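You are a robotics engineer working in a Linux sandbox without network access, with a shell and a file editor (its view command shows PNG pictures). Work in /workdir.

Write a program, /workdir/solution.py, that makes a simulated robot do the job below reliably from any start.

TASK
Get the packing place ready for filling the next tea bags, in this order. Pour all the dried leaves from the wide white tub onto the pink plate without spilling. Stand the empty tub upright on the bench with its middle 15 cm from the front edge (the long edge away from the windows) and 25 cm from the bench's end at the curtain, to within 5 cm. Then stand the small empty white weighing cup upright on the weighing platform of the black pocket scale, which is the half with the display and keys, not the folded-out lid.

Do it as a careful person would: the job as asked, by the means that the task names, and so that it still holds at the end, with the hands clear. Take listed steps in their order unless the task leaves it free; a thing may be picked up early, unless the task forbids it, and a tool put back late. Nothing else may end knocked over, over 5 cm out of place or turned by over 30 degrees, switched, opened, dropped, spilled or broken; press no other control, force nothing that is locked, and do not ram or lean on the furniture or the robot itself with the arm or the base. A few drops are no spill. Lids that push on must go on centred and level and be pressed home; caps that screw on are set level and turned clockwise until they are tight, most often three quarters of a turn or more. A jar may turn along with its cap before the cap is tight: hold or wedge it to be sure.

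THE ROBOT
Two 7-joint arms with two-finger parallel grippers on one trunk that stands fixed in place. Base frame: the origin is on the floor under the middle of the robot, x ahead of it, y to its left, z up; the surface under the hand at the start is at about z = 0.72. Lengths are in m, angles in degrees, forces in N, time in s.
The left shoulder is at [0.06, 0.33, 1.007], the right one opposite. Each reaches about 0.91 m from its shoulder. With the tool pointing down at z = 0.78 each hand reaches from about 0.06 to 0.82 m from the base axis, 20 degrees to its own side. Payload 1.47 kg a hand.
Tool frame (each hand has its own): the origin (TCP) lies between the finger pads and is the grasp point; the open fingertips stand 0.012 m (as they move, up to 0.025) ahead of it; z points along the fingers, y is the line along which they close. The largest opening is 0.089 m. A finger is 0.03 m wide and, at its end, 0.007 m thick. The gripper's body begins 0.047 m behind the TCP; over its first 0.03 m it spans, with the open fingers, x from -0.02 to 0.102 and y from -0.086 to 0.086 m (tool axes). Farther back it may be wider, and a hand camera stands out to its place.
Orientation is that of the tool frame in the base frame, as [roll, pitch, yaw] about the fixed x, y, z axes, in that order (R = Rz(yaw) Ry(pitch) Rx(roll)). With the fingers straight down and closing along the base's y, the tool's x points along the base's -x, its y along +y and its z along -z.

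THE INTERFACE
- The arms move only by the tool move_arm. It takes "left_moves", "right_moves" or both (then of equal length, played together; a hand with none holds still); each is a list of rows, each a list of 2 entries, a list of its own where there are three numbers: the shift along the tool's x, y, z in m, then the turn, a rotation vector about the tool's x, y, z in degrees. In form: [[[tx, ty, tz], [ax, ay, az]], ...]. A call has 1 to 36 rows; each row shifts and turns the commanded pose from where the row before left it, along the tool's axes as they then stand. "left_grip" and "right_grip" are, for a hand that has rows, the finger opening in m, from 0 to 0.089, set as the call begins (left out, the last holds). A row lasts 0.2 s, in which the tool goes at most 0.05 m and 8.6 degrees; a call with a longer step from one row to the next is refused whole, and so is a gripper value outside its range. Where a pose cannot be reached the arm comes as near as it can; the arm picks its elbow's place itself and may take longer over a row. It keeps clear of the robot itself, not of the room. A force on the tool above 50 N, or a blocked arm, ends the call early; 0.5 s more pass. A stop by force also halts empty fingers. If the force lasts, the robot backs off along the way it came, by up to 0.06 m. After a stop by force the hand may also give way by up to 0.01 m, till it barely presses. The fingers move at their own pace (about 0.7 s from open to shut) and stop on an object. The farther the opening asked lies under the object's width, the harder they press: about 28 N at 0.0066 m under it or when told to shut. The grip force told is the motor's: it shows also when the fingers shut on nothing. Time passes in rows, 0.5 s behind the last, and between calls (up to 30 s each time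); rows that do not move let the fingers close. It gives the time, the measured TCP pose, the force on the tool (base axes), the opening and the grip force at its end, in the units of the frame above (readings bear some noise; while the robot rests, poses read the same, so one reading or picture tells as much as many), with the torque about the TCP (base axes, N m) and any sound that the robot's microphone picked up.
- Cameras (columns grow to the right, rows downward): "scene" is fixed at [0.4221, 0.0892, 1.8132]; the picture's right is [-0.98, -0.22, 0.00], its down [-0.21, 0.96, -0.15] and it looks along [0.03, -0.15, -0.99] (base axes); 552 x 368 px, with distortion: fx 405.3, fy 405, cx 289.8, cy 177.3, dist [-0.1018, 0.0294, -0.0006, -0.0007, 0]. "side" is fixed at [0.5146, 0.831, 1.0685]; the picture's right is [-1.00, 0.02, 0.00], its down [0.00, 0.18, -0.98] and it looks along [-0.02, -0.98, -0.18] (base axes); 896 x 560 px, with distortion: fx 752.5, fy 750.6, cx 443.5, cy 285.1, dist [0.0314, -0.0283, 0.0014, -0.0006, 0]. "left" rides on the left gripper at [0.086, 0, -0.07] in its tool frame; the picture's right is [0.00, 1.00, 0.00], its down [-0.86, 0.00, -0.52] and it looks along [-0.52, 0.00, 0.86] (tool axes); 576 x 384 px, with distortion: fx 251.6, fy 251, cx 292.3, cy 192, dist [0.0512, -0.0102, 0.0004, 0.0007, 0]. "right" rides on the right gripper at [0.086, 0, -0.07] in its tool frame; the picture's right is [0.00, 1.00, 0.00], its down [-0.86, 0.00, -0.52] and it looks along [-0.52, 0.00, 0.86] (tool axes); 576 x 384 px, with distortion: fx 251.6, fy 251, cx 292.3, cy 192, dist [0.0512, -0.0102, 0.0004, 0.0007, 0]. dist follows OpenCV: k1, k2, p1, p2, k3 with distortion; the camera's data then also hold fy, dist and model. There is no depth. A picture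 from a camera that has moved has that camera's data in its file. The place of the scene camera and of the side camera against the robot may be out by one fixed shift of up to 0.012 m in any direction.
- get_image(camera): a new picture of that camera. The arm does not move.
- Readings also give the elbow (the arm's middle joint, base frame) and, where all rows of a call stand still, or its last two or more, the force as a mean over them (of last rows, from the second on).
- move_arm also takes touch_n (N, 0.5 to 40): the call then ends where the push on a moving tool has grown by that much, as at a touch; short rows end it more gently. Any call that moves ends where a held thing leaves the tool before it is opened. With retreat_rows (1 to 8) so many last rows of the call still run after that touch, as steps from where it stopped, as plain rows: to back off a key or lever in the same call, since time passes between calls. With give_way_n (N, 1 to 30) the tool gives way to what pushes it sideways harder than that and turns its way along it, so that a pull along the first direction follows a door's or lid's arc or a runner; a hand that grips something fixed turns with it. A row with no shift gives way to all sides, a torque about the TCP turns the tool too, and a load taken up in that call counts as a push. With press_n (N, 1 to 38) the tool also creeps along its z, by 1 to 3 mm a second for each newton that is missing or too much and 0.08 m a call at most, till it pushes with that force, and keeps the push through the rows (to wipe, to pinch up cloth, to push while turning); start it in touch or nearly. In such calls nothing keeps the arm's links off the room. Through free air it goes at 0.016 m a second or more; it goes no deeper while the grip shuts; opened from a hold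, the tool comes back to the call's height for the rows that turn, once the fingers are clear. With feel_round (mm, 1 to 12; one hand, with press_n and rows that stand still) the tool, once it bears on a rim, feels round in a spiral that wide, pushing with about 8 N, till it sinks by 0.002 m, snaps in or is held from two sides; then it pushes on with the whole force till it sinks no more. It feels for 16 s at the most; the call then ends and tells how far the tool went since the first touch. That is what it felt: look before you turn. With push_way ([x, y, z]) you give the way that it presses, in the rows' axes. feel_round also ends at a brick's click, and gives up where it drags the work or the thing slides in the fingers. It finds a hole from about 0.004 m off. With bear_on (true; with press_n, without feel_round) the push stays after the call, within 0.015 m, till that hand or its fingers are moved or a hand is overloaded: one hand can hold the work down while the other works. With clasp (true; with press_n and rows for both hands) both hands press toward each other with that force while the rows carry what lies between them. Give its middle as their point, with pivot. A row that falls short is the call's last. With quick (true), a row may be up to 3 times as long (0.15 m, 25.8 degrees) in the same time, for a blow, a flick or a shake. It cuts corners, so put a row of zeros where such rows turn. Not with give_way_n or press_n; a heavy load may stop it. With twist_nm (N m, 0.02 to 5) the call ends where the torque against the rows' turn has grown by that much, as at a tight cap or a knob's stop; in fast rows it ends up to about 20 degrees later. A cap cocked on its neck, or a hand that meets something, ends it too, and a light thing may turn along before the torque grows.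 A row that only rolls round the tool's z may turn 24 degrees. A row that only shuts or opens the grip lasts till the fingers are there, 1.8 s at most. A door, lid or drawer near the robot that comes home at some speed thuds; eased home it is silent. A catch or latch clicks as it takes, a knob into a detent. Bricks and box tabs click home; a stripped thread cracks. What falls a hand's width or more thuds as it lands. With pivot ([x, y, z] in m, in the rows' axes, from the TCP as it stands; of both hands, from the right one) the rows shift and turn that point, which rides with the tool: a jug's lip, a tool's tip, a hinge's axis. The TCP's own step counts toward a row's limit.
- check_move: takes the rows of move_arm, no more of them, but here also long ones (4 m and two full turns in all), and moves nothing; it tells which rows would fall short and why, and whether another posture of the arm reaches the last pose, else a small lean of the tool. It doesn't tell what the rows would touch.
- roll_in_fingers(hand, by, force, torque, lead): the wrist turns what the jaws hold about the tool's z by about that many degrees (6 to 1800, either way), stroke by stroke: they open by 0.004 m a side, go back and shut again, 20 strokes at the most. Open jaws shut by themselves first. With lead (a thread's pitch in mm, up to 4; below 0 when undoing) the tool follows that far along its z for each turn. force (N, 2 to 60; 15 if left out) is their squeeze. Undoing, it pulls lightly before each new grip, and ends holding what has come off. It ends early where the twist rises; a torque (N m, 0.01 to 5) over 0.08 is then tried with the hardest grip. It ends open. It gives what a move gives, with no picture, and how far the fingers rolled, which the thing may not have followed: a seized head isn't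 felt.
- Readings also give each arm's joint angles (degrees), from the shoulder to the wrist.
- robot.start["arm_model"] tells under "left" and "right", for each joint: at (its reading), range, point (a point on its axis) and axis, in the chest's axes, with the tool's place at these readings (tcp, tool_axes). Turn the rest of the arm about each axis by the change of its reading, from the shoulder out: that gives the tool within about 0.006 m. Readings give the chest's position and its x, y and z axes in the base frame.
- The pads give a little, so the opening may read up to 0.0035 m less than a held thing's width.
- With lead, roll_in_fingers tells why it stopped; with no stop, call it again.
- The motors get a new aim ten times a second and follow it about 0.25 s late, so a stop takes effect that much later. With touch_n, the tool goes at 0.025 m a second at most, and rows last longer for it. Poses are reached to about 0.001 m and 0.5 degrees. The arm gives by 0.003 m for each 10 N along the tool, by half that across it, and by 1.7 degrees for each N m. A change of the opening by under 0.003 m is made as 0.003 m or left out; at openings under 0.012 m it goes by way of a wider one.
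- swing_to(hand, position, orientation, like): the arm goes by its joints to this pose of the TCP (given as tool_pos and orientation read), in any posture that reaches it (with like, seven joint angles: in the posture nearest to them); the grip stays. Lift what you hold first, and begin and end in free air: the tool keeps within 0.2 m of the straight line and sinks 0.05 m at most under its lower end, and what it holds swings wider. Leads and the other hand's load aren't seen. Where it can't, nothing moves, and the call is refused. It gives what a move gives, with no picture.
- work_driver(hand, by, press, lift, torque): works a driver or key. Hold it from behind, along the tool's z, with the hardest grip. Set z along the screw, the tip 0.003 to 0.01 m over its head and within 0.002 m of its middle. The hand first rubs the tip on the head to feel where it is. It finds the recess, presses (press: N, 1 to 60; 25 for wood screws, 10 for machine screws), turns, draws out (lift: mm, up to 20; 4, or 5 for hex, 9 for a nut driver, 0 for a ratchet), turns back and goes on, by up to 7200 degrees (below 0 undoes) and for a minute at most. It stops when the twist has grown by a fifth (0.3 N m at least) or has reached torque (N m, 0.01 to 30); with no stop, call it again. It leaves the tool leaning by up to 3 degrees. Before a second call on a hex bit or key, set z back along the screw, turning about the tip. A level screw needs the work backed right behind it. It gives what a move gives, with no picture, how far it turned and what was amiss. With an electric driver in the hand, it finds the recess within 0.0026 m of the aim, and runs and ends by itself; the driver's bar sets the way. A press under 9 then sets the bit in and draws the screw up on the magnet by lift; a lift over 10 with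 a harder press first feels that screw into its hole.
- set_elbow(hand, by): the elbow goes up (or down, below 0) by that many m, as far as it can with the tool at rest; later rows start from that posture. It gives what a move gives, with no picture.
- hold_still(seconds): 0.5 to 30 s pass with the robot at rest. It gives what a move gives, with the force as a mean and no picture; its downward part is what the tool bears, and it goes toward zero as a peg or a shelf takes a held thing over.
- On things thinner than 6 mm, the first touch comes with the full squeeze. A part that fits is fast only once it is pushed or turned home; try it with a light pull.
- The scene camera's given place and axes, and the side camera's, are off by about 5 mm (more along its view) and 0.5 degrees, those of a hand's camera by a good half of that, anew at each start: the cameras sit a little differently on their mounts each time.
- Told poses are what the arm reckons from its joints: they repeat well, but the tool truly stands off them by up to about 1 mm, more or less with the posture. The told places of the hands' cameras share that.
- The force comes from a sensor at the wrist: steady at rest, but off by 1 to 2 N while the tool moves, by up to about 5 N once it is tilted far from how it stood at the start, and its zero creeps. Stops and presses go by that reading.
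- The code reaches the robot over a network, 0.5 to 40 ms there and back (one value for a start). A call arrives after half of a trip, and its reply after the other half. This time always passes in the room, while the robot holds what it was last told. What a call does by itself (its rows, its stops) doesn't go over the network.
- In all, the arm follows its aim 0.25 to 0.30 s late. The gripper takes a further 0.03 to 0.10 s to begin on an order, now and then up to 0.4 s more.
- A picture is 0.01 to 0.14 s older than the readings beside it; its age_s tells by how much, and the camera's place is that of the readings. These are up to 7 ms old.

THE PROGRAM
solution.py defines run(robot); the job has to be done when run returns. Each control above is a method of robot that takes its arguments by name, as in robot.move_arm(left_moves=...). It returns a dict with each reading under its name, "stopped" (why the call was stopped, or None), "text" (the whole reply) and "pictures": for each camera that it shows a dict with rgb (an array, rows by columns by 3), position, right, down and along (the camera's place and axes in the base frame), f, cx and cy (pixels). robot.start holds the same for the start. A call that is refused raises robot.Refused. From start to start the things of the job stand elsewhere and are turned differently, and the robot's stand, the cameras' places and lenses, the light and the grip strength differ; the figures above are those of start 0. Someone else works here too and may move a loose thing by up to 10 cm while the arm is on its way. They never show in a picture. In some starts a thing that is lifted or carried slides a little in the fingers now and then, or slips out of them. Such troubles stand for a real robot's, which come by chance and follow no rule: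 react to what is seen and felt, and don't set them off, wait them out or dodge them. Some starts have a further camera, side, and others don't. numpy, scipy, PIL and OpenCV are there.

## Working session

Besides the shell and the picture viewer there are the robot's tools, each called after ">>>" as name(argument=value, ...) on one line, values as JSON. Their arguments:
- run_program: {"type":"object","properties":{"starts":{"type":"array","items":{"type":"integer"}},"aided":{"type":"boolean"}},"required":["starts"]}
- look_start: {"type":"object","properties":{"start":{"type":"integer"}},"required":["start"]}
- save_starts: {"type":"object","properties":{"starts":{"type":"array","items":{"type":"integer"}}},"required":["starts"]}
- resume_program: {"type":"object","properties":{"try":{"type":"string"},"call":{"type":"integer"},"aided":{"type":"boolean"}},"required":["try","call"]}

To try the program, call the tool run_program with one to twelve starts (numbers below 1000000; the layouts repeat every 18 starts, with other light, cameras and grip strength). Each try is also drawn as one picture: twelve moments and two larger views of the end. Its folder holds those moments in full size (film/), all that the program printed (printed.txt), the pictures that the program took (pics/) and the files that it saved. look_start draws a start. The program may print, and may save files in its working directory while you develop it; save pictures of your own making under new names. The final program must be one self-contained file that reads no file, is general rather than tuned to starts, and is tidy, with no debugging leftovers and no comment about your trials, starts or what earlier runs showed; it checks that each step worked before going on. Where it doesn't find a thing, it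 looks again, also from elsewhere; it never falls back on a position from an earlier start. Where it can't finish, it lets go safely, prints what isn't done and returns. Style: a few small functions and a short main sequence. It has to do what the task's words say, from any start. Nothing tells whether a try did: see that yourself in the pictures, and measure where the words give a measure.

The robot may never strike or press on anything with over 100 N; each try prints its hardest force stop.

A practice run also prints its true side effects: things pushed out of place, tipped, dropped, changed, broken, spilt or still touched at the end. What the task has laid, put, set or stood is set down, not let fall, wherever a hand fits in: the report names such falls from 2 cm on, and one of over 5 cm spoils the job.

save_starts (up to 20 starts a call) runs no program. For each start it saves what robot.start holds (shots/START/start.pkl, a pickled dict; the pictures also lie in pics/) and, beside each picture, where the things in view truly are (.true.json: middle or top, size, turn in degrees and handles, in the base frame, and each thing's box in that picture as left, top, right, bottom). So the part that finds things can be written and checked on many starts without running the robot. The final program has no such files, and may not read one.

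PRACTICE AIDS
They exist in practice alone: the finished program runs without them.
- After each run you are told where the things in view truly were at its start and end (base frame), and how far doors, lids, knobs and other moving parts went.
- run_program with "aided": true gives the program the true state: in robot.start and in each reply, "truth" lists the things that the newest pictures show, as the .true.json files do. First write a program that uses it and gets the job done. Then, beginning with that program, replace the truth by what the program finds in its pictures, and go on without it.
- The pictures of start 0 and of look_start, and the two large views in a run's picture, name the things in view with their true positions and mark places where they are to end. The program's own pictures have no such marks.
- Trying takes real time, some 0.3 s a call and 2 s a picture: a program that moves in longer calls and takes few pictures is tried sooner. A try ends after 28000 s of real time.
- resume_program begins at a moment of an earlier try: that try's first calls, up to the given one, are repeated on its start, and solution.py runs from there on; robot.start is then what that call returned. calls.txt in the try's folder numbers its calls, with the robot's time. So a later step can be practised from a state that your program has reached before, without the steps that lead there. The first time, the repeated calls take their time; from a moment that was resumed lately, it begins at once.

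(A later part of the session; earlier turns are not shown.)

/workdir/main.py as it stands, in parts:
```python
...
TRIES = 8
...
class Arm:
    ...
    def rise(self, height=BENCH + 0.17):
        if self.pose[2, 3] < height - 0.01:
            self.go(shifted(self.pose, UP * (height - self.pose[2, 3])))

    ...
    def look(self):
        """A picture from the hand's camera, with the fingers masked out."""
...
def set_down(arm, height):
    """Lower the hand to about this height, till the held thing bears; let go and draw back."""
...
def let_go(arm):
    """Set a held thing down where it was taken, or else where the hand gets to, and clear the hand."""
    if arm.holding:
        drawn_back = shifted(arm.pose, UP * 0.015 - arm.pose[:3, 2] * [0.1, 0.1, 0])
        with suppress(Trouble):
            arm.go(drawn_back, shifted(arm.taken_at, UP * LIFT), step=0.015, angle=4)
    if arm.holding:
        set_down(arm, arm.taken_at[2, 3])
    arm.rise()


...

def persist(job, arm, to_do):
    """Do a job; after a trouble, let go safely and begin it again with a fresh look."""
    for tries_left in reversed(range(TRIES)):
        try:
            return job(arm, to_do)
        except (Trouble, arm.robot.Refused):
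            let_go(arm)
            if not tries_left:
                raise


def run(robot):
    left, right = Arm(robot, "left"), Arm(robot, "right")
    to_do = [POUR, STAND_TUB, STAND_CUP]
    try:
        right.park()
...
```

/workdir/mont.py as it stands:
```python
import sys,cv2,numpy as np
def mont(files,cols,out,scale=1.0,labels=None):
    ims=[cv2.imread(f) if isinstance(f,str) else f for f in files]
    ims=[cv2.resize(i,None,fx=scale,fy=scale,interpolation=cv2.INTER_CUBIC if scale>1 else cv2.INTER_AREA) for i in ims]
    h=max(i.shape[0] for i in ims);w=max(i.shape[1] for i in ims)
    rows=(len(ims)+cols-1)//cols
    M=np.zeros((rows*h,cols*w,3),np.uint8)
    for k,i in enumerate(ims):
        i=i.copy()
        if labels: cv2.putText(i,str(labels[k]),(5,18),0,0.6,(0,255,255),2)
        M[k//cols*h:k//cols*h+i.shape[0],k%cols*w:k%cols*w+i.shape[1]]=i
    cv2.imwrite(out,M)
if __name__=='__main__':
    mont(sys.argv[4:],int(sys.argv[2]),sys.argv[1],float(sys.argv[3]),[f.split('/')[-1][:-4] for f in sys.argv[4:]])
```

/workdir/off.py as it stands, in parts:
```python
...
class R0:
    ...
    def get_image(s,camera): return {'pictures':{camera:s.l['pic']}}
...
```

View /workdir/v/a.png

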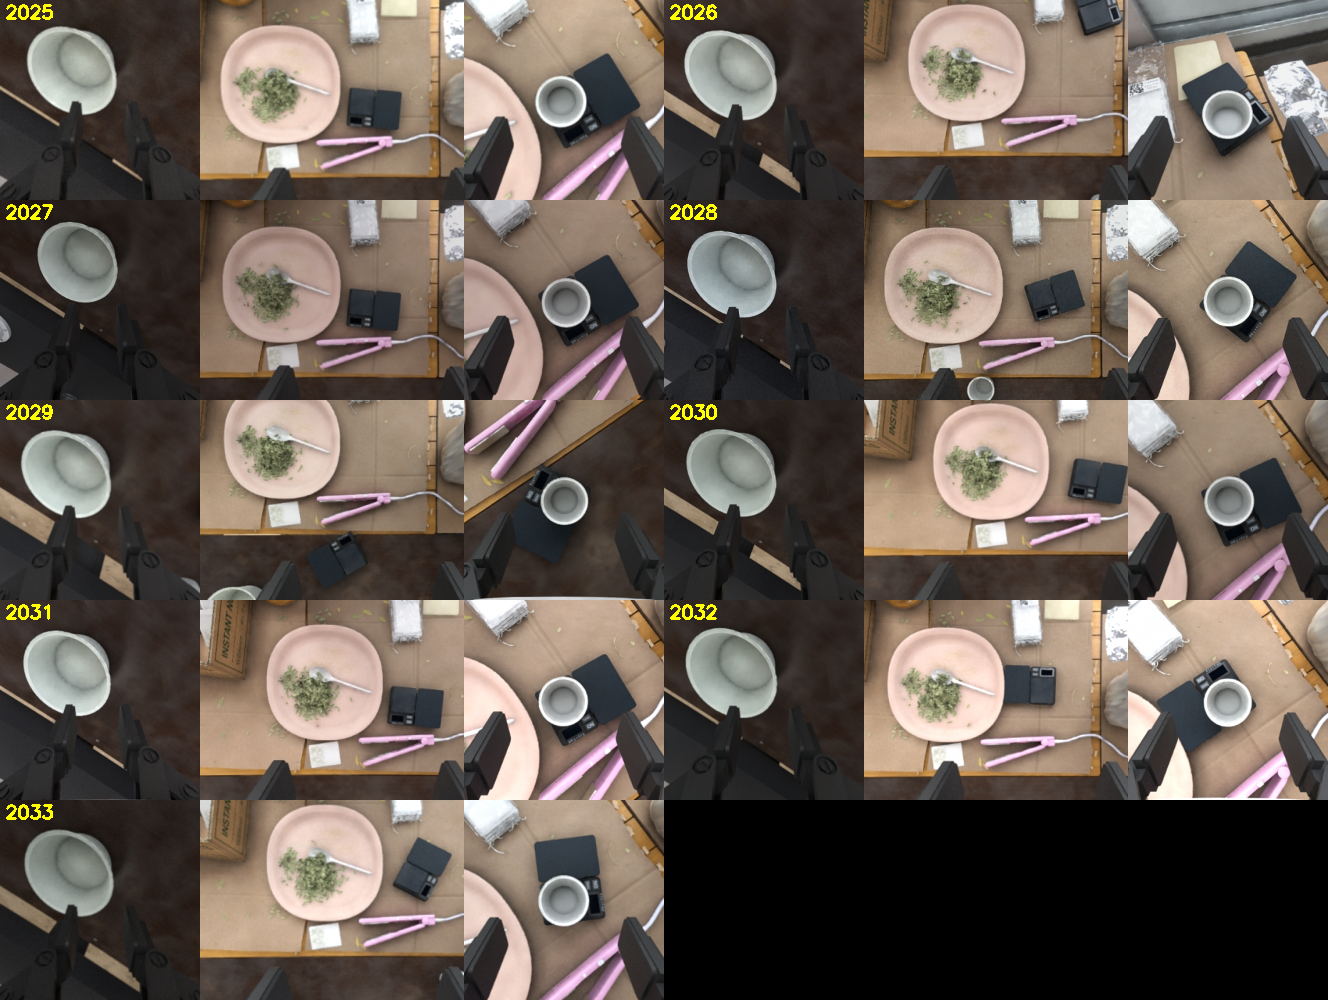

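```bash
cd /workdir && awk '{print $1,$2,$4}' runs/024_start2027/calls.txt | sed -n 24,38p | tr '\n' ';'; echo; awk '{print $1,$2,$4}' runs/024_start2028/calls.txt | sed -n 24,38p | tr '\n' ';'; ls runs/024_start2027/pics | grep left.png | tr '\n' ' '; python3 mont.py v/a.png 3 0.75 runs/024_start2027/pics/004_left.png $(ls runs/024_start2027/pics/*_left.png | tail -2) runs/024_start2025/pics/{063,068,072,075,084,088}_right.png
```

```text
24 33.2 move_arm;25 34.6 set_elbow;26 40.1 move_arm;27 45.7 move_arm;28 45.7 get_image;29 48.7 move_arm;30 50.2 move_arm;31 51.4 move_arm;32 53.9 move_arm;33 53.9 get_image;34 56.6 swing_to;35 59.5 swing_to;36 59.6 get_image;37 63.8 swing_to;38 63.8 get_image;
24 32.2 move_arm;25 33.6 set_elbow;26 39.1 move_arm;27 44.7 move_arm;28 44.7 get_image;29 47.7 move_arm;30 52.1 move_arm;31 53.3 move_arm;32 55.8 move_arm;33 55.8 get_image;34 56.9 move_arm;35 59.6 swing_to;36 62.5 swing_to;37 62.6 get_image;38 66.8 swing_to;000_left.png 004_left.png 006_left.png 008_left.png 013_left.png 015_left.png 017_left.png 021_left.png 023_left.png 035_left.png 041_left.png 
```

View /workdir/v/a.png

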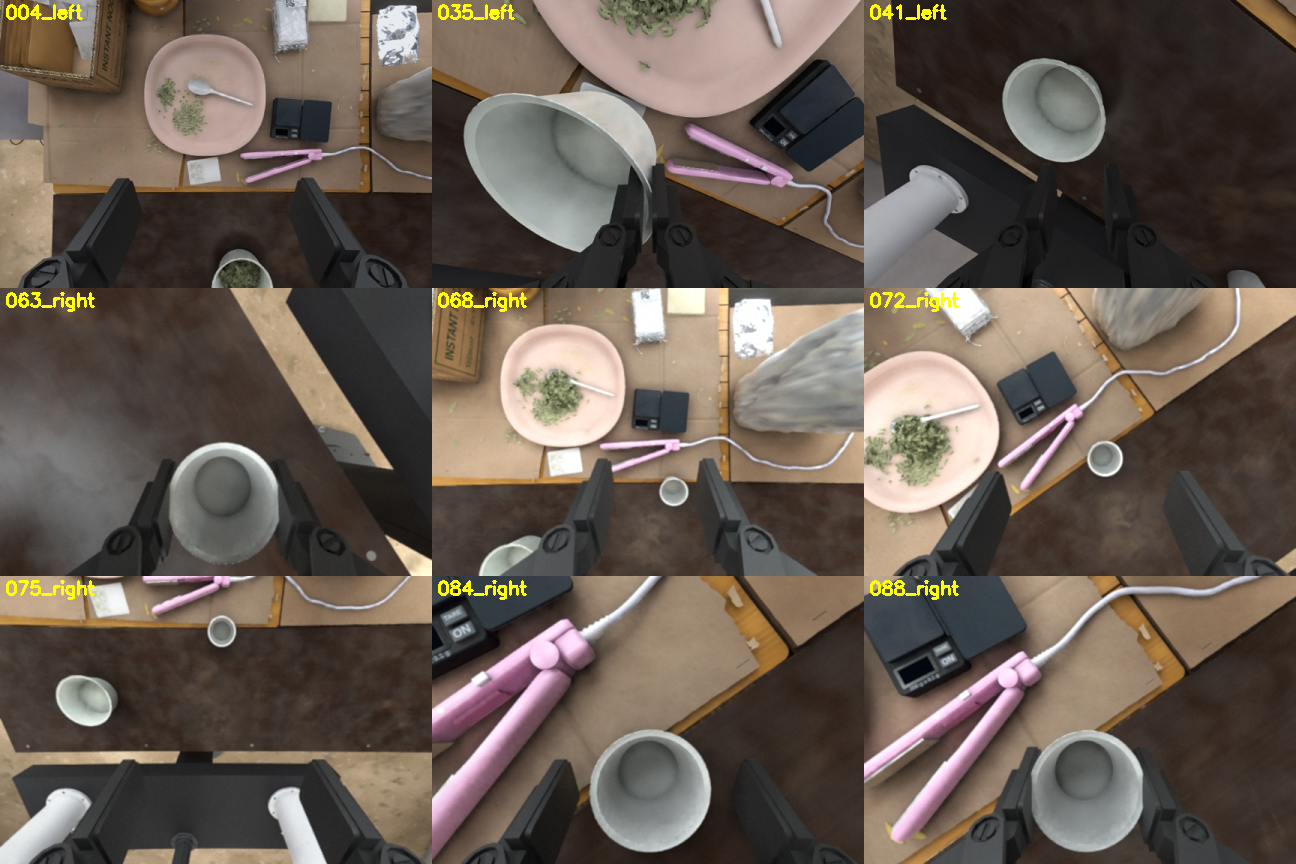

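```bash
cd /workdir && cat > solution.py <<'E'
def run(robot):
    r = robot.start
    print({k: r[k] for k in r if k in ('time', 'stopped', 'left_tool_pos', 'left_wrist_force', 'left_gripper_width', 'left_grasp_force')})
    print(r['text'][-500:])
    robot.get_image(camera='left')
E
```

```text
(no output)
```

>>> resume_program(try="024_start2027", call=30)

```text
start 2027: the program ran to its end; ended at 50 s after 1 calls; force stops 0; side effects: none; picture: runs/025_start2027/film.png
truly, at the start (base frame, m): leaf tub middle [0.378, 0.037, 0.748], turned -105.0 degrees; plastic plate middle [0.765, 0.11, 0.734], turned -90.0 degrees; packing bench top [0.585, -0.21, 0.72], turned -90.0 degrees; weighing cup middle [0.304, -0.199, 0.738], turned -138.0 degrees; scale platform top [0.727, -0.07, 0.74], turned -96.0 degrees; unsealed tea bag middle [0.599, 0.113, 0.725], its own corners [[0.621, 0.153, 0.726], [0.567, 0.146, 0.726], [0.577, 0.077, 0.725], [0.631, 0.084, 0.725]], 100% lying open; dried leaf middle [0.586, 0.038, 0.724], turned 8.0 degrees; dried leaf middle [0.574, 0.026, 0.724], turned 45.0 degrees; dried leaf middle [0.651, 0.294, 0.724], turned -15.0 degrees; crimping iron jaw middle [0.601, -0.043, 0.735], turned to 16.0 degrees (shut 16.0, open 0.0); dried leaf middle [0.645, 0.348, 0.724], turned 15.0 degrees; mini crimping iron middle [0.632, -0.062, 0.735], turned 93.0 degrees
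truly, at the end (base frame, m): leaf tub middle [0.386, 0.202, 0.748], turned -102.0 degrees; plastic plate middle [0.765, 0.11, 0.734], turned -90.0 degrees; packing bench top [0.585, -0.21, 0.72], turned -90.0 degrees; weighing cup middle [0.304, -0.199, 0.738], turned -138.0 degrees; scale platform top [0.727, -0.07, 0.74], turned -96.0 degrees; unsealed tea bag middle [0.599, 0.113, 0.725], its own corners [[0.621, 0.153, 0.726], [0.567, 0.146, 0.726], [0.577, 0.077, 0.725], [0.631, 0.084, 0.725]], 100% lying open; dried leaf middle [0.574, 0.026, 0.724], turned 45.0 degrees; dried leaf middle [0.586, 0.038, 0.724], turned 8.0 degrees; crimping iron jaw middle [0.601, -0.043, 0.735], turned to 16.0 degrees (shut 16.0, open 0.0); dried leaf middle [0.651, 0.294, 0.724], turned -15.0 degrees; dried leaf middle [0.645, 0.348, 0.724], turned 15.0 degrees; mini crimping iron middle [0.632, -0.062, 0.735], turned 93.0 degrees; crimping iron switch middle [0.639, -0.081, 0.747], slid to 0.007 (shut 0.0, open 0.007); scale power key middle [0.676, -0.082, 0.737], slid to -0.0 (shut 0.0, open 0.002); scale tare key middle [0.687, -0.083, 0.737], slid to -0.0 (shut 0.0, open 0.002); plastic spoon middle [0.769, 0.076, 0.73], turned 71.0 degrees
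truly, parts that move: crimping iron jaw turns from 16 (shut) to 0 (open) degrees: 16 at the start, 16 to 16 on the way, 16 at the end; scale power key slides from 0 (shut) to 2 (open) mm: -0 at the start, -0 to -0 on the way, -0 at the end; scale tare key slides from 0 (shut) to 2 (open) mm: -0 at the start, -0 to -0 on the way, -0 at the end; scale lid turns from 0 (shut) to 180 (open) degrees: 180 at the start, 180 to 180 on the way, 180 at the end; crimping iron switch slides from 0 (shut) to 7 (open) mm: 7 at the start, 7 to 7 on the way, 7 at the end
{'stopped': 'stopped in row 6 (left hand): the held thing left the tool; the commanded pose is now the measured one', 'time': 50.2, 'left_tool_pos': [0.4131, 0.1561, 0.8071], 'left_wrist_force': [-0.1, -0.8, 0.6], 'left_gripper_width': 0.0, 'left_grasp_force': 21.1}
wrist_force: [-0.5, 0.1, -0.3]
right_wrist_torque: [-0.04, -0.08, 0.0]
right_gripper_width: 0.0889
right_grasp_force: 0.0
right_joint angles: [-24.8, -37.5, -0.7, 142.2, 9.7, 57.4, -29.5]
right_elbow: [-0.0641, -0.2731, 1.2719]
left joints allow a turn about the tool's z of: [240.0, -160.0]
chest position: [-0.0001, -0.0002, 1.007]
chest axes: [[1.0, 0.0, 0.0], [0.0, 1.0, 0.0], [0.0, 0.0, 1.0]]
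stopped in row 6 (left hand): the held thing left the tool; the commanded pose is now the measured one
```

```bash
cd /workdir && cp main.py solution.py; cmp solution.py runs/024_start2027/solution.py && echo same
```

```text
same
```

>>> run_program(starts=[3006,3007,3008,3009,3010,3011,3012,3013,3014])

```text
start 3006: the program ran to its end; ended at 95 s after 60 calls; force stops 0; side effects: none; picture: runs/026_start3006/film.png
truly, at the start (base frame, m): leaf tub middle [0.476, 0.033, 0.748], turned 121.0 degrees; plastic plate middle [0.815, 0.01, 0.734], turned -90.0 degrees; packing bench top [0.635, -0.31, 0.72], turned -90.0 degrees; weighing cup middle [0.355, -0.223, 0.738], turned -98.0 degrees; scale platform top [0.789, -0.178, 0.74], turned 14.0 degrees
truly, at the end (base frame, m): leaf tub middle [0.431, 0.101, 0.748], turned 119.0 degrees; plastic plate middle [0.815, 0.01, 0.734], turned -90.0 degrees; packing bench top [0.635, -0.31, 0.72], turned -90.0 degrees; weighing cup middle [0.791, -0.175, 0.758], turned -50.0 degrees; scale platform top [0.789, -0.178, 0.74], turned 14.0 degrees; pocket scale middle [0.79, -0.191, 0.732], turned 14.0 degrees; crimping iron switch middle [0.689, -0.181, 0.747], slid to 0.007 (shut 0.0, open 0.007); scale tare key middle [0.814, -0.211, 0.737], slid to -0.0 (shut 0.0, open 0.002); scale power key middle [0.817, -0.221, 0.737], slid to -0.0 (shut 0.0, open 0.002); scale lid middle [0.849, -0.177, 0.739], turned to 180.0 degrees (shut 0.0, open 180.0); mini crimping iron middle [0.682, -0.162, 0.735], turned 93.0 degrees; crimping iron jaw middle [0.651, -0.143, 0.735], turned to 16.0 degrees (shut 16.0, open 0.0); dried leaf middle [0.872, -0.229, 0.724], turned -60.0 degrees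; dry stalk middle [0.797, -0.291, 0.724], turned -90.0 degrees; dried leaf middle [0.789, -0.309, 0.724], turned 10.0 degrees; plastic spoon middle [0.819, -0.025, 0.73], turned 71.0 degrees
truly, parts that move: crimping iron jaw turns from 16 (shut) to 0 (open) degrees: 16 at the start, 16 to 16 on the way, 16 at the end; scale lid turns from 0 (shut) to 180 (open) degrees: 180 at the start, 180 to 180 on the way, 180 at the end; crimping iron switch slides from 0 (shut) to 7 (open) mm: 7 at the start, 7 to 7 on the way, 7 at the end; scale tare key slides from 0 (shut) to 2 (open) mm: -0 at the start, -0 to -0 on the way, -0 at the end; scale power key slides from 0 (shut) to 2 (open) mm: -0 at the start, -0 to -0 on the way, -0 at the end

start 3007: the program ran to its end; ended at 129 s after 88 calls; force stops 0; side effects: none; picture: runs/026_start3007/film.png
truly, at the start (base frame, m): leaf tub middle [0.302, -0.174, 0.748], turned -25.0 degrees; plastic plate middle [0.765, 0.01, 0.734], turned -90.0 degrees; packing bench top [0.585, -0.31, 0.72], turned -90.0 degrees; weighing cup middle [0.417, -0.399, 0.738], turned -146.0 degrees; scale platform top [0.751, -0.189, 0.74], turned -31.0 degrees; unsealed tea bag middle [0.599, 0.013, 0.725], its own corners [[0.621, 0.053, 0.726], [0.567, 0.046, 0.726], [0.577, -0.024, 0.725], [0.631, -0.016, 0.725]], 100% lying open; dried leaf middle [0.586, -0.062, 0.724], turned 8.0 degrees; dried leaf middle [0.574, -0.074, 0.724], turned 45.0 degrees; crimping iron jaw middle [0.601, -0.143, 0.735], turned to 16.0 degrees (shut 16.0, open 0.0); dried leaf middle [0.652, 0.194, 0.724], turned -15.0 degrees; mini crimping iron middle [0.632, -0.162, 0.735], turned 93.0 degrees; dried leaf middle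 [0.645, 0.248, 0.724], turned 15.0 degrees; plastic spoon middle [0.769, -0.024, 0.73], turned 71.0 degrees; dried leaf middle [0.721, 0.254, 0.724], turned -28.0 degrees
truly, at the end (base frame, m): leaf tub middle [0.384, 0.1, 0.748], turned -32.0 degrees; plastic plate middle [0.765, 0.01, 0.734], turned -90.0 degrees; packing bench top [0.585, -0.31, 0.72], turned -90.0 degrees; weighing cup middle [0.755, -0.188, 0.758], turned -72.0 degrees; scale platform top [0.751, -0.189, 0.74], turned -31.0 degrees; pocket scale middle [0.742, -0.2, 0.732], turned -31.0 degrees; scale tare key middle [0.746, -0.23, 0.737], slid to -0.0 (shut 0.0, open 0.002); scale power key middle [0.74, -0.24, 0.737], slid to -0.0 (shut 0.0, open 0.002); crimping iron switch middle [0.639, -0.181, 0.747], slid to 0.007 (shut 0.0, open 0.007); scale lid middle [0.794, -0.231, 0.739], turned to 180.0 degrees (shut 0.0, open 180.0); mini crimping iron middle [0.632, -0.162, 0.735], turned 93.0 degrees; dry stalk middle [0.747, -0.291, 0.724], turned -90.0 degrees; crimping iron jaw middle [0.601, -0.143, 0.735], turned to 16.0 degrees (shut 16.0, open 0.0); dried leaf middle [0.739, -0.309, 0.724], turned 10.0 degrees; plastic spoon middle [0.769, -0.025, 0.73], turned 71.0 degrees; dried leaf middle [0.586, -0.062, 0.724], turned 8.0 degrees
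truly, parts that move: crimping iron jaw turns from 16 (shut) to 0 (open) degrees: 16 at the start, 16 to 16 on the way, 16 at the end; scale tare key slides from 0 (shut) to 2 (open) mm: -0 at the start, -0 to -0 on the way, -0 at the end; scale power key slides from 0 (shut) to 2 (open) mm: -0 at the start, -0 to -0 on the way, -0 at the end; scale lid turns from 0 (shut) to 180 (open) degrees: 180 at the start, 180 to 180 on the way, 180 at the end; crimping iron switch slides from 0 (shut) to 7 (open) mm: 7 at the start, 7 to 7 on the way, 7 at the end

start 3008: the program ran to its end; ended at 95 s after 60 calls; force stops 0; side effects: none; picture: runs/026_start3008/film.png
truly, at the start (base frame, m): leaf tub middle [0.466, 0.257, 0.748], turned 96.0 degrees; plastic plate middle [0.765, 0.06, 0.734], turned -90.0 degrees; packing bench top [0.585, -0.26, 0.72], turned -90.0 degrees; weighing cup middle [0.406, -0.251, 0.738], turned 139.0 degrees; scale platform top [0.849, -0.224, 0.74], turned -99.0 degrees; unsealed tea bag middle [0.599, 0.063, 0.725], its own corners [[0.621, 0.103, 0.726], [0.567, 0.096, 0.726], [0.577, 0.027, 0.725], [0.631, 0.034, 0.725]], 100% lying open; dried leaf middle [0.586, -0.012, 0.724], turned 8.0 degrees; dried leaf middle [0.574, -0.024, 0.724], turned 45.0 degrees; dried leaf middle [0.645, 0.298, 0.724], turned 15.0 degrees; crimping iron jaw middle [0.601, -0.093, 0.735], turned to 16.0 degrees (shut 16.0, open 0.0)
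truly, at the end (base frame, m): leaf tub middle [0.385, 0.15, 0.748], turned 97.0 degrees; plastic plate middle [0.765, 0.06, 0.734], turned -90.0 degrees; packing bench top [0.585, -0.26, 0.72], turned -90.0 degrees; weighing cup middle [0.848, -0.224, 0.758], turned 173.0 degrees; scale platform top [0.849, -0.224, 0.74], turned -99.0 degrees; scale tare key middle [0.809, -0.235, 0.737], slid to -0.0 (shut 0.0, open 0.002); scale power key middle [0.798, -0.233, 0.737], slid to -0.0 (shut 0.0, open 0.002); pocket scale middle [0.836, -0.22, 0.732], turned -99.0 degrees; scale lid middle [0.827, -0.28, 0.739], turned to 180.0 degrees (shut 0.0, open 180.0); dried leaf middle [0.822, -0.179, 0.724], turned -60.0 degrees; dry stalk middle [0.747, -0.241, 0.724], turned -90.0 degrees; dried leaf middle [0.739, -0.259, 0.724], turned 10.0 degrees; filter bag pack middle [0.959, -0.12, 0.739], turned -85.0 degrees; leaf sack middle [0.727, -0.407, 0.908], turned -90.0 degrees; empty plastic bag middle [0.888, -0.35, 0.73], its own corners [[0.832, -0.316, 0.728], [0.847, -0.393, 0.729], [0.947, -0.384, 0.732], [0.916, -0.307, 0.729]], 95% lying open; kraft pouch middle [0.982, -0.206, 0.728], its own corners [[1.04, -0.248, 0.728], [1.043, -0.168, 0.728], [0.928, -0.164, 0.728], [0.925, -0.244, 0.728]], 100% lying open
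truly, parts that move: crimping iron jaw turns from 16 (shut) to 0 (open) degrees: 16 at the start, 16 to 16 on the way, 16 at the end; crimping iron switch slides from 0 (shut) to 7 (open) mm: 7 at the start, 7 to 7 on the way, 7 at the end; scale lid turns from 0 (shut) to 180 (open) degrees: 180 at the start, 180 to 180 on the way, 180 at the end; scale power key slides from 0 (shut) to 2 (open) mm: -0 at the start, -0 to -0 on the way, -0 at the end; scale tare key slides from 0 (shut) to 2 (open) mm: -0 at the start, -0 to -0 on the way, -0 at the end

start 3009: the program ran to its end; ended at 65 s after 49 calls; force stops 0; side effects: none; picture: runs/026_start3009/film.png
truly, at the start (base frame, m): leaf tub middle [0.339, 0.178, 0.748], turned -26.0 degrees; plastic plate middle [0.765, 0.06, 0.734], turned -90.0 degrees; packing bench top [0.585, -0.26, 0.72], turned -90.0 degrees; weighing cup middle [0.317, -0.224, 0.738], turned 68.0 degrees; scale platform top [0.493, -0.12, 0.737], turned 69.0 degrees; pocket scale middle [0.505, -0.127, 0.728], turned 69.0 degrees; scale tare key middle [0.534, -0.118, 0.734], slid to -0.0 (shut 0.0, open 0.002); scale power key middle [0.545, -0.122, 0.734], slid to -0.0 (shut 0.0, open 0.002); scale lid middle [0.527, -0.07, 0.735], turned to 180.0 degrees (shut 0.0, open 180.0); crimping iron jaw middle [0.601, -0.093, 0.735], turned to 16.0 degrees (shut 16.0, open 0.0); crimping iron switch middle [0.639, -0.131, 0.747], slid to 0.007 (shut 0.0, open 0.007); mini crimping iron middle [0.632, -0.112, 0.735], turned 93.0 degrees; dried leaf middle [0.574, -0.024, 0.724], turned 45.0 degrees; dried leaf middle [0.586, -0.012, 0.724], turned 8.0 degrees; leaf sack middle [0.727, -0.407, 0.908],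 turned -90.0 degrees
truly, at the end (base frame, m): leaf tub middle [0.41, 0.098, 0.748], turned -41.0 degrees; plastic plate middle [0.765, 0.06, 0.734], turned -90.0 degrees; packing bench top [0.585, -0.26, 0.72], turned -90.0 degrees; weighing cup middle [0.317, -0.224, 0.738], turned 68.0 degrees; scale platform top [0.493, -0.12, 0.737], turned 69.0 degrees; scale lid middle [0.527, -0.07, 0.735], turned to 180.0 degrees (shut 0.0, open 180.0); dried leaf middle [0.574, -0.024, 0.724], turned 45.0 degrees; unsealed tea bag middle [0.599, 0.063, 0.725], its own corners [[0.621, 0.103, 0.726], [0.567, 0.096, 0.726], [0.577, 0.026, 0.725], [0.631, 0.034, 0.725]], 100% lying open; pocket scale middle [0.505, -0.127, 0.728], turned 69.0 degrees; scale tare key middle [0.534, -0.118, 0.734], slid to -0.0 (shut 0.0, open 0.002); scale power key middle [0.545, -0.122, 0.734], slid to -0.0 (shut 0.0, open 0.002); crimping iron jaw middle [0.601, -0.093, 0.735], turned to 16.0 degrees (shut 16.0, open 0.0); mini crimping iron middle [0.632, -0.112, 0.735], turned 93.0 degrees; crimping iron switch middle [0.639, -0.131, 0.747], slid to 0.007 (shut 0.0, open 0.007); plastic spoon middle [0.769, 0.025, 0.73], turned 71.0 degrees; leaf sack middle [0.727, -0.407, 0.908], turned -90.0 degrees
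truly, parts that move: scale tare key slides from 0 (shut) to 2 (open) mm: -0 at the start, -0 to -0 on the way, -0 at the end; scale power key slides from 0 (shut) to 2 (open) mm: -0 at the start, -0 to -0 on the way, -0 at the end; scale lid turns from 0 (shut) to 180 (open) degrees: 180 at the start, 180 to 180 on the way, 180 at the end; crimping iron jaw turns from 16 (shut) to 0 (open) degrees: 16 at the start, 16 to 16 on the way, 16 at the end; crimping iron switch slides from 0 (shut) to 7 (open) mm: 7 at the start, 7 to 7 on the way, 7 at the end
Stopped: stopped in row 1 (left hand): the held thing left the tool; the commanded pose is now the measured one. Not done: stand the tub at its place; stand the cup on the scale.

start 3010: the program ran to its end; ended at 97 s after 66 calls; force stops 0; side effects: none; picture: runs/026_start3010/film.png
truly, at the start (base frame, m): leaf tub middle [0.49, 0.267, 0.748], turned 136.0 degrees; plastic plate middle [0.765, 0.06, 0.734], turned -90.0 degrees; packing bench top [0.585, -0.26, 0.72], turned -90.0 degrees; weighing cup middle [0.46, -0.094, 0.738], turned -139.0 degrees; scale platform top [0.77, -0.144, 0.74], turned -4.0 degrees; crimping iron jaw middle [0.601, -0.093, 0.735], turned to 16.0 degrees (shut 16.0, open 0.0); dried leaf middle [0.574, -0.024, 0.724], turned 45.0 degrees; dried leaf middle [0.586, -0.012, 0.724], turned 8.0 degrees; mini crimping iron middle [0.632, -0.112, 0.735], turned 93.0 degrees
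truly, at the end (base frame, m): leaf tub middle [0.38, 0.149, 0.748], turned 135.0 degrees; plastic plate middle [0.765, 0.06, 0.734], turned -90.0 degrees; packing bench top [0.585, -0.26, 0.72], turned -90.0 degrees; weighing cup middle [0.772, -0.142, 0.758], turned -126.0 degrees; scale platform top [0.77, -0.144, 0.74], turned -4.0 degrees; pocket scale middle [0.767, -0.157, 0.732], turned -4.0 degrees; scale tare key middle [0.784, -0.183, 0.737], slid to -0.0 (shut 0.0, open 0.002); scale power key middle [0.784, -0.194, 0.737], slid to -0.0 (shut 0.0, open 0.002); scale lid middle [0.828, -0.161, 0.739], turned to 180.0 degrees (shut 0.0, open 180.0); crimping iron switch middle [0.639, -0.131, 0.747], slid to 0.007 (shut 0.0, open 0.007); mini crimping iron middle [0.632, -0.112, 0.735], turned 93.0 degrees; dry stalk middle [0.747, -0.241, 0.724], turned -90.0 degrees; dried leaf middle [0.739, -0.259, 0.724], turned 10.0 degrees; crimping iron jaw middle [0.601, -0.093, 0.735], turned to 16.0 degrees (shut 16.0, open 0.0); plastic spoon middle [0.769, 0.025, 0.73], turned 72.0 degrees; dried leaf middle [0.918, -0.072, 0.724], turned -125.0 degrees
truly, parts that move: crimping iron jaw turns from 16 (shut) to 0 (open) degrees: 16 at the start, 16 to 16 on the way, 16 at the end; scale tare key slides from 0 (shut) to 2 (open) mm: -0 at the start, -0 to -0 on the way, -0 at the end; crimping iron switch slides from 0 (shut) to 7 (open) mm: 7 at the start, 7 to 7 on the way, 7 at the end; scale lid turns from 0 (shut) to 180 (open) degrees: 180 at the start, 180 to 180 on the way, 180 at the end; scale power key slides from 0 (shut) to 2 (open) mm: -0 at the start, -0 to -0 on the way, -0 at the end

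start 3011: the program ran to its end; ended at 94 s after 60 calls; force stops 0; side effects: none; picture: runs/026_start3011/film.png
truly, at the start (base frame, m): leaf tub middle [0.528, 0.223, 0.748], turned 20.0 degrees; plastic plate middle [0.815, 0.06, 0.734], turned -90.0 degrees; packing bench top [0.635, -0.26, 0.72], turned -90.0 degrees; weighing cup middle [0.578, -0.059, 0.738], turned 180.0 degrees; scale platform top [0.857, -0.236, 0.74], turned 106.0 degrees; crimping iron jaw middle [0.651, -0.093, 0.735], turned to 16.0 degrees (shut 16.0, open 0.0); dried leaf middle [0.624, -0.024, 0.724], turned 45.0 degrees; mini crimping iron middle [0.682, -0.112, 0.735], turned 93.0 degrees; dried leaf middle [0.636, -0.012, 0.724], turned 8.0 degrees
truly, at the end (base frame, m): leaf tub middle [0.43, 0.141, 0.748], turned 23.0 degrees; plastic plate middle [0.815, 0.06, 0.734], turned -90.0 degrees; packing bench top [0.635, -0.26, 0.72], turned -90.0 degrees; weighing cup middle [0.855, -0.235, 0.758], turned -180.0 degrees; scale platform top [0.857, -0.236, 0.74], turned 106.0 degrees; scale lid middle [0.853, -0.176, 0.739], turned to 180.0 degrees (shut 0.0, open 180.0); scale tare key middle [0.888, -0.209, 0.737], slid to -0.0 (shut 0.0, open 0.002); pocket scale middle [0.87, -0.234, 0.732], turned 106.0 degrees; scale power key middle [0.899, -0.206, 0.737], slid to -0.0 (shut 0.0, open 0.002); dry stalk middle [0.797, -0.241, 0.724], turned -90.0 degrees; dried leaf middle [0.789, -0.259, 0.724], turned 10.0 degrees; leaf sack middle [0.777, -0.407, 0.908], turned -90.0 degrees; mini crimping iron middle [0.682, -0.112, 0.735], turned 93.0 degrees; empty plastic bag middle [0.938, -0.35, 0.73], its own corners [[0.882, -0.316, 0.728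], [0.897, -0.393, 0.729], [0.997, -0.384, 0.732], [0.966, -0.307, 0.73]], 95% lying open; filter bag pack middle [1.009, -0.12, 0.739], turned -85.0 degrees; dried leaf middle [0.968, -0.072, 0.724], turned -125.0 degrees
truly, parts that move: crimping iron jaw turns from 16 (shut) to 0 (open) degrees: 16 at the start, 16 to 16 on the way, 16 at the end; scale lid turns from 0 (shut) to 180 (open) degrees: 180 at the start, 180 to 180 on the way, 180 at the end; crimping iron switch slides from 0 (shut) to 7 (open) mm: 7 at the start, 7 to 7 on the way, 7 at the end; scale tare key slides from 0 (shut) to 2 (open) mm: -0 at the start, -0 to -0 on the way, -0 at the end; scale power key slides from 0 (shut) to 2 (open) mm: -0 at the start, -0 to -0 on the way, -0 at the end

start 3012: the program ran to its end; ended at 95 s after 60 calls; force stops 0; side effects: none; picture: runs/026_start3012/film.png
truly, at the start (base frame, m): leaf tub middle [0.375, 0.164, 0.748], turned 162.0 degrees; plastic plate middle [0.815, 0.06, 0.734], turned -90.0 degrees; packing bench top [0.635, -0.26, 0.72], turned -90.0 degrees; weighing cup middle [0.336, -0.094, 0.738], turned -166.0 degrees; scale platform top [0.777, -0.12, 0.74], turned -96.0 degrees; dried leaf middle [0.695, 0.298, 0.724], turned 15.0 degrees; dried leaf middle [0.751, 0.378, 0.724], turned -55.0 degrees; dried leaf middle [0.771, 0.304, 0.724], turned -28.0 degrees; curtain middle [0.911, 0.555, 1.041], its own corners [[0.727, 0.562, 0.464], [1.09, 0.567, 0.464], [1.097, 0.564, 1.62], [0.728, 0.557, 1.62]], 2% lying open; unsealed tea bag middle [0.649, 0.063, 0.725], its own corners [[0.671, 0.103, 0.726], [0.617, 0.096, 0.726], [0.627, 0.026, 0.725], [0.681, 0.034, 0.725]], 100% lying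 open; stiff sealed sachet middle [0.902, 0.357, 0.769], turned -97.0 degrees; stiff sealed sachet middle [0.903, 0.37, 0.769], turned -97.0 degrees; stiff sealed sachet middle [0.903, 0.377, 0.769], turned -97.0 degrees; stiff sealed sachet middle [0.904, 0.36, 0.769], turned -97.0 degrees; stiff sealed sachet middle [0.904, 0.383, 0.769], turned -97.0 degrees; stiff sealed sachet middle [0.905, 0.392, 0.769], turned -97.0 degrees
truly, at the end (base frame, m): leaf tub middle [0.436, 0.153, 0.748], turned 161.0 degrees; plastic plate middle [0.815, 0.06, 0.734], turned -90.0 degrees; packing bench top [0.635, -0.26, 0.72], turned -90.0 degrees; weighing cup middle [0.777, -0.119, 0.758], turned -156.0 degrees; scale platform top [0.777, -0.12, 0.74], turned -96.0 degrees; scale tare key middle [0.737, -0.133, 0.737], slid to -0.0 (shut 0.0, open 0.002); scale power key middle [0.726, -0.132, 0.737], slid to -0.0 (shut 0.0, open 0.002); pocket scale middle [0.764, -0.117, 0.732], turned -96.0 degrees; crimping iron switch middle [0.689, -0.131, 0.747], slid to 0.007 (shut 0.0, open 0.007); scale lid middle [0.758, -0.177, 0.739], turned to 180.0 degrees (shut 0.0, open 180.0); mini crimping iron middle [0.682, -0.112, 0.735], turned 93.0 degrees; crimping iron jaw middle [0.651, -0.093, 0.735], turned to 16.0 degrees (shut 16.0, open 0.0); dried leaf middle [0.872, -0.179, 0.724], turned -60.0 degrees; dry stalk middle [0.797, -0.241, 0.724], turned -90.0 degrees; dried leaf middle [0.636, -0.012, 0.724], turned 8.0 degrees; plastic spoon middle [0.819, 0.025, 0.73], turned 72.0 degrees
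truly, parts that move: crimping iron jaw turns from 16 (shut) to 0 (open) degrees: 16 at the start, 16 to 16 on the way, 16 at the end; scale power key slides from 0 (shut) to 2 (open) mm: -0 at the start, -0 to -0 on the way, -0 at the end; scale tare key slides from 0 (shut) to 2 (open) mm: -0 at the start, -0 to -0 on the way, -0 at the end; scale lid turns from 0 (shut) to 180 (open) degrees: 180 at the start, 180 to 180 on the way, 180 at the end; crimping iron switch slides from 0 (shut) to 7 (open) mm: 7 at the start, 7 to 7 on the way, 7 at the end

start 3013: the program ran to its end; ended at 99 s after 64 calls; force stops 0; side effects: none; picture: runs/026_start3013/film.png
truly, at the start (base frame, m): leaf tub middle [0.392, -0.039, 0.748], turned -153.0 degrees; plastic plate middle [0.815, 0.01, 0.734], turned -90.0 degrees; packing bench top [0.635, -0.31, 0.72], turned -90.0 degrees; weighing cup middle [0.504, -0.288, 0.738], turned -47.0 degrees; scale platform top [0.752, -0.172, 0.74], turned 6.0 degrees; unsealed tea bag middle [0.649, 0.013, 0.725], its own corners [[0.671, 0.053, 0.726], [0.617, 0.046, 0.726], [0.627, -0.024, 0.725], [0.681, -0.016, 0.725]], 100% lying open; dried leaf middle [0.624, -0.074, 0.724], turned 45.0 degrees; dried leaf middle [0.636, -0.062, 0.724], turned 8.0 degrees; crimping iron jaw middle [0.651, -0.143, 0.735], turned to 16.0 degrees (shut 16.0, open 0.0)
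truly, at the end (base frame, m): leaf tub middle [0.44, 0.093, 0.748], turned -159.0 degrees; plastic plate middle [0.815, 0.01, 0.734], turned -90.0 degrees; packing bench top [0.635, -0.31, 0.72], turned -90.0 degrees; weighing cup middle [0.752, -0.171, 0.758], turned -15.0 degrees; scale platform top [0.752, -0.172, 0.74], turned 6.0 degrees; crimping iron switch middle [0.689, -0.181, 0.747], slid to 0.007 (shut 0.0, open 0.007); mini crimping iron middle [0.682, -0.162, 0.735], turned 93.0 degrees; pocket scale middle [0.751, -0.185, 0.732], turned 6.0 degrees; scale tare key middle [0.772, -0.208, 0.737], slid to -0.0 (shut 0.0, open 0.002); scale power key middle [0.774, -0.219, 0.737], slid to -0.0 (shut 0.0, open 0.002); scale lid middle [0.812, -0.179, 0.739], turned to 180.0 degrees (shut 0.0, open 180.0); crimping iron jaw middle [0.651, -0.143, 0.735], turned to 16.0 degrees (shut 16.0, open 0.0); dried leaf middle [0.636, -0.062, 0.724], turned 8.0 degrees; dried leaf middle [0.624, -0.074, 0.724], turned 45.0 degrees; dry stalk middle [0.797, -0.291, 0.724], turned -90.0 degrees; dried leaf middle [0.872, -0.229, 0.724], turned -60.0 degrees
truly, parts that move: crimping iron jaw turns from 16 (shut) to 0 (open) degrees: 16 at the start, 16 to 16 on the way, 16 at the end; crimping iron switch slides from 0 (shut) to 7 (open) mm: 7 at the start, 7 to 7 on the way, 7 at the end; scale lid turns from 0 (shut) to 180 (open) degrees: 180 at the start, 180 to 180 on the way, 180 at the end; scale tare key slides from 0 (shut) to 2 (open) mm: -0 at the start, -0 to -0 on the way, -0 at the end; scale power key slides from 0 (shut) to 2 (open) mm: -0 at the start, -0 to -0 on the way, -0 at the end

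start 3014: the program ran to its end; ended at 98 s after 60 calls; force stops 0; side effects: none; picture: runs/026_start3014/film.png
truly, at the start (base frame, m): leaf tub middle [0.398, -0.194, 0.748], turned 46.0 degrees; plastic plate middle [0.765, 0.01, 0.734], turned -90.0 degrees; packing bench top [0.585, -0.31, 0.72], turned -90.0 degrees; weighing cup middle [0.254, -0.13, 0.738], turned 89.0 degrees; scale platform top [0.752, -0.205, 0.74], turned -82.0 degrees; unsealed tea bag middle [0.599, 0.013, 0.725], its own corners [[0.621, 0.053, 0.726], [0.567, 0.046, 0.726], [0.577, -0.024, 0.725], [0.631, -0.016, 0.725]], 100% lying open; dried leaf middle [0.586, -0.062, 0.724], turned 8.0 degrees; dried leaf middle [0.574, -0.074, 0.724], turned 45.0 degrees; dried leaf middle [0.721, 0.254, 0.724], turned -28.0 degrees
truly, at the end (base frame, m): leaf tub middle [0.381, 0.096, 0.748], turned 112.0 degrees; plastic plate middle [0.765, 0.01, 0.734], turned -90.0 degrees; packing bench top [0.585, -0.31, 0.72], turned -90.0 degrees; weighing cup middle [0.753, -0.205, 0.758], turned 124.0 degrees; scale platform top [0.752, -0.205, 0.74], turned -82.0 degrees; scale tare key middle [0.717, -0.228, 0.737], slid to -0.0 (shut 0.0, open 0.002); scale power key middle [0.706, -0.229, 0.737], slid to -0.0 (shut 0.0, open 0.002); pocket scale middle [0.739, -0.205, 0.732], turned -82.0 degrees; crimping iron switch middle [0.639, -0.181, 0.747], slid to 0.007 (shut 0.0, open 0.007); scale lid middle [0.748, -0.265, 0.739], turned to 180.0 degrees (shut 0.0, open 180.0); mini crimping iron middle [0.632, -0.162, 0.735], turned 93.0 degrees; dried leaf middle [0.822, -0.229, 0.724], turned -60.0 degrees; dry stalk middle [0.747, -0.291, 0.724], turned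 -90.0 degrees; dried leaf middle [0.739, -0.309, 0.724], turned 10.0 degrees; crimping iron jaw middle [0.601, -0.143, 0.735], turned to 16.0 degrees (shut 16.0, open 0.0); plastic spoon middle [0.769, -0.025, 0.73], turned 71.0 degrees
truly, parts that move: crimping iron jaw turns from 16 (shut) to 0 (open) degrees: 16 at the start, 16 to 16 on the way, 16 at the end; crimping iron switch slides from 0 (shut) to 7 (open) mm: 7 at the start, 7 to 7 on the way, 7 at the end; scale power key slides from 0 (shut) to 2 (open) mm: -0 at the start, -0 to -0 on the way, -0 at the end; scale tare key slides from 0 (shut) to 2 (open) mm: -0 at the start, -0 to -0 on the way, -0 at the end; scale lid turns from 0 (shut) to 180 (open) degrees: 180 at the start, 180 to 180 on the way, 180 at the end
```

```bash
cd /workdir && awk '{print $1,$2,$4}' runs/026_start3009/calls.txt | sed -n 12,50p | tr '\n' ';'; echo; ls runs/026_start3009/pics | grep left.png | tr '\n' ' '; python3 mont.py v/a.png 3 0.7 $(ls runs/026_start3009/pics/*_left.png | tail -9); cat > solution.py <<'E'
def run(robot):
    r = robot.start
    print({k: r[k] for k in r if k in ('time', 'stopped', 'left_tool_pos', 'left_wrist_force', 'left_gripper_width', 'left_grasp_force')})
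    robot.get_image(camera='left')
E
```

```text
12 14.6 move_arm;13 14.7 get_image;14 17.0 move_arm;15 17.0 get_image;16 18.3 move_arm;17 19.6 move_arm;18 19.6 get_image;19 23.1 move_arm;20 23.1 get_image;21 24.8 set_elbow;22 27.8 move_arm;23 28.8 set_elbow;24 32.5 move_arm;25 34.4 set_elbow;26 39.9 move_arm;27 45.4 move_arm;28 45.5 get_image;29 48.6 move_arm;30 49.8 move_arm;31 51.7 swing_to;32 51.7 get_image;33 52.5 swing_to;34 52.6 get_image;35 54.4 swing_to;36 55.5 move_arm;37 56.5 move_arm;38 56.5 get_image;39 57.5 move_arm;40 57.5 get_image;41 58.8 move_arm;42 58.8 get_image;43 59.9 move_arm;44 59.9 get_image;45 62.1 move_arm;46 62.1 get_image;47 63.4 move_arm;48 64.7 move_arm;49 65.4 move_arm;
000_left.png 004_left.png 006_left.png 008_left.png 013_left.png 015_left.png 017_left.png 021_left.png 023_left.png 035_left.png 040_left.png 042_left.png 046_left.png 049_left.png 051_left.png 053_left.png 055_left.png 
```

View /workdir/v/a.png

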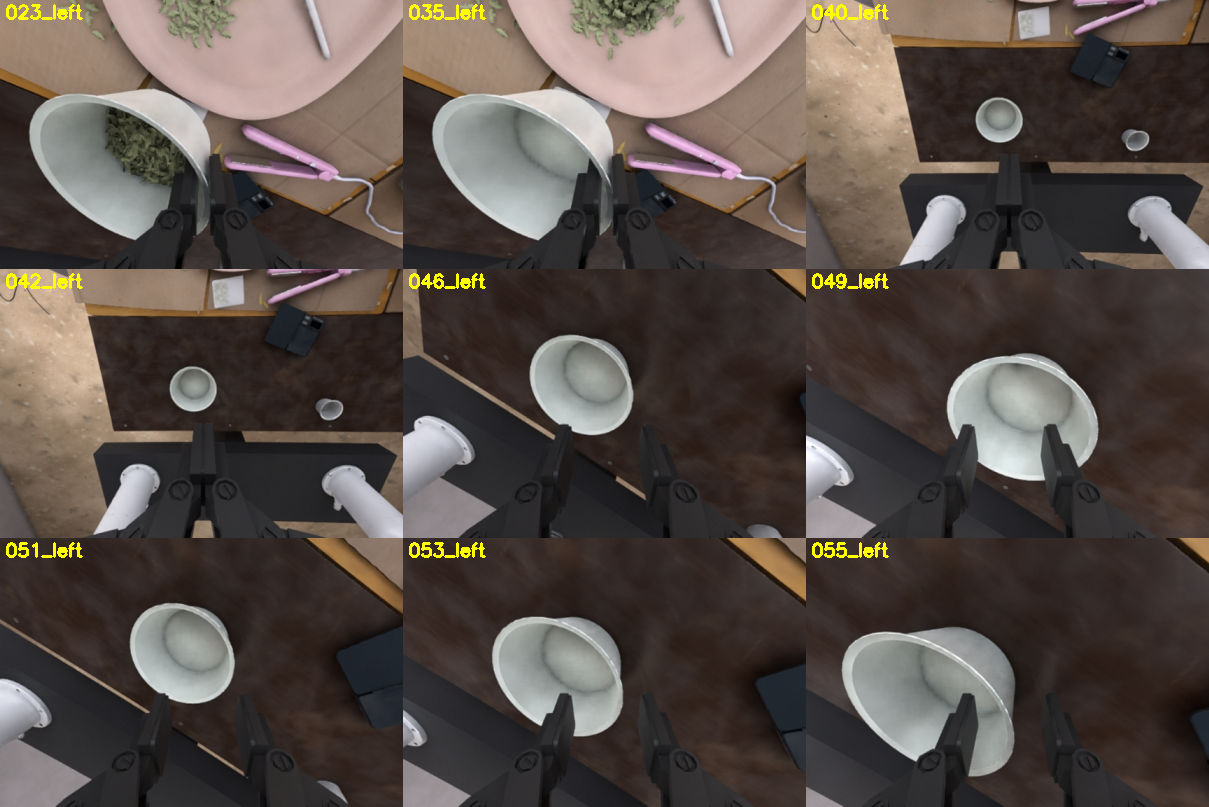

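```bash
cd /workdir && python3 - <<'E'
s=open('main.py').read()
old=s[s.index('def persist('):s.index('def run(robot)')]
new='''def persist(job, arm, to_do):
    """Do a job; after a trouble, let go safely and begin it again with a fresh look."""
    troubles = Trouble, arm.robot.Refused
    for tries_left in reversed(range(TRIES)):
        try:
            return job(arm, to_do)
        except troubles:
            for recover in (let_go, Arm.rise):
                with suppress(*troubles):
                    recover(arm)
            if not tries_left:
                raise


'''
s=s.replace(old,new)
s=s.replace('''    """Set a held thing down where it was taken, or else where the hand gets to, and clear the hand."""''','''    """Set a held thing down where it was taken, or else where the hand gets to."""''')
s=s.replace('''        set_down(arm, arm.taken_at[2, 3])
    arm.rise()
''','''        set_down(arm, arm.taken_at[2, 3])
''')
open('main.py','w').write(s)
E
diff runs/026_start3009/solution.py main.py; cat main.py harness.py > solution.py
```

```text
390c390
<     """Set a held thing down where it was taken, or else where the hand gets to, and clear the hand."""
---
>     """Set a held thing down where it was taken, or else where the hand gets to."""
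397d396
<     arm.rise()
590a590
>     troubles = Trouble, arm.robot.Refused
594,595c594,597
<         except (Trouble, arm.robot.Refused):
<             let_go(arm)
---
>         except troubles:
>             for recover in (let_go, Arm.rise):
>                 with suppress(*troubles):
>                     recover(arm)
```

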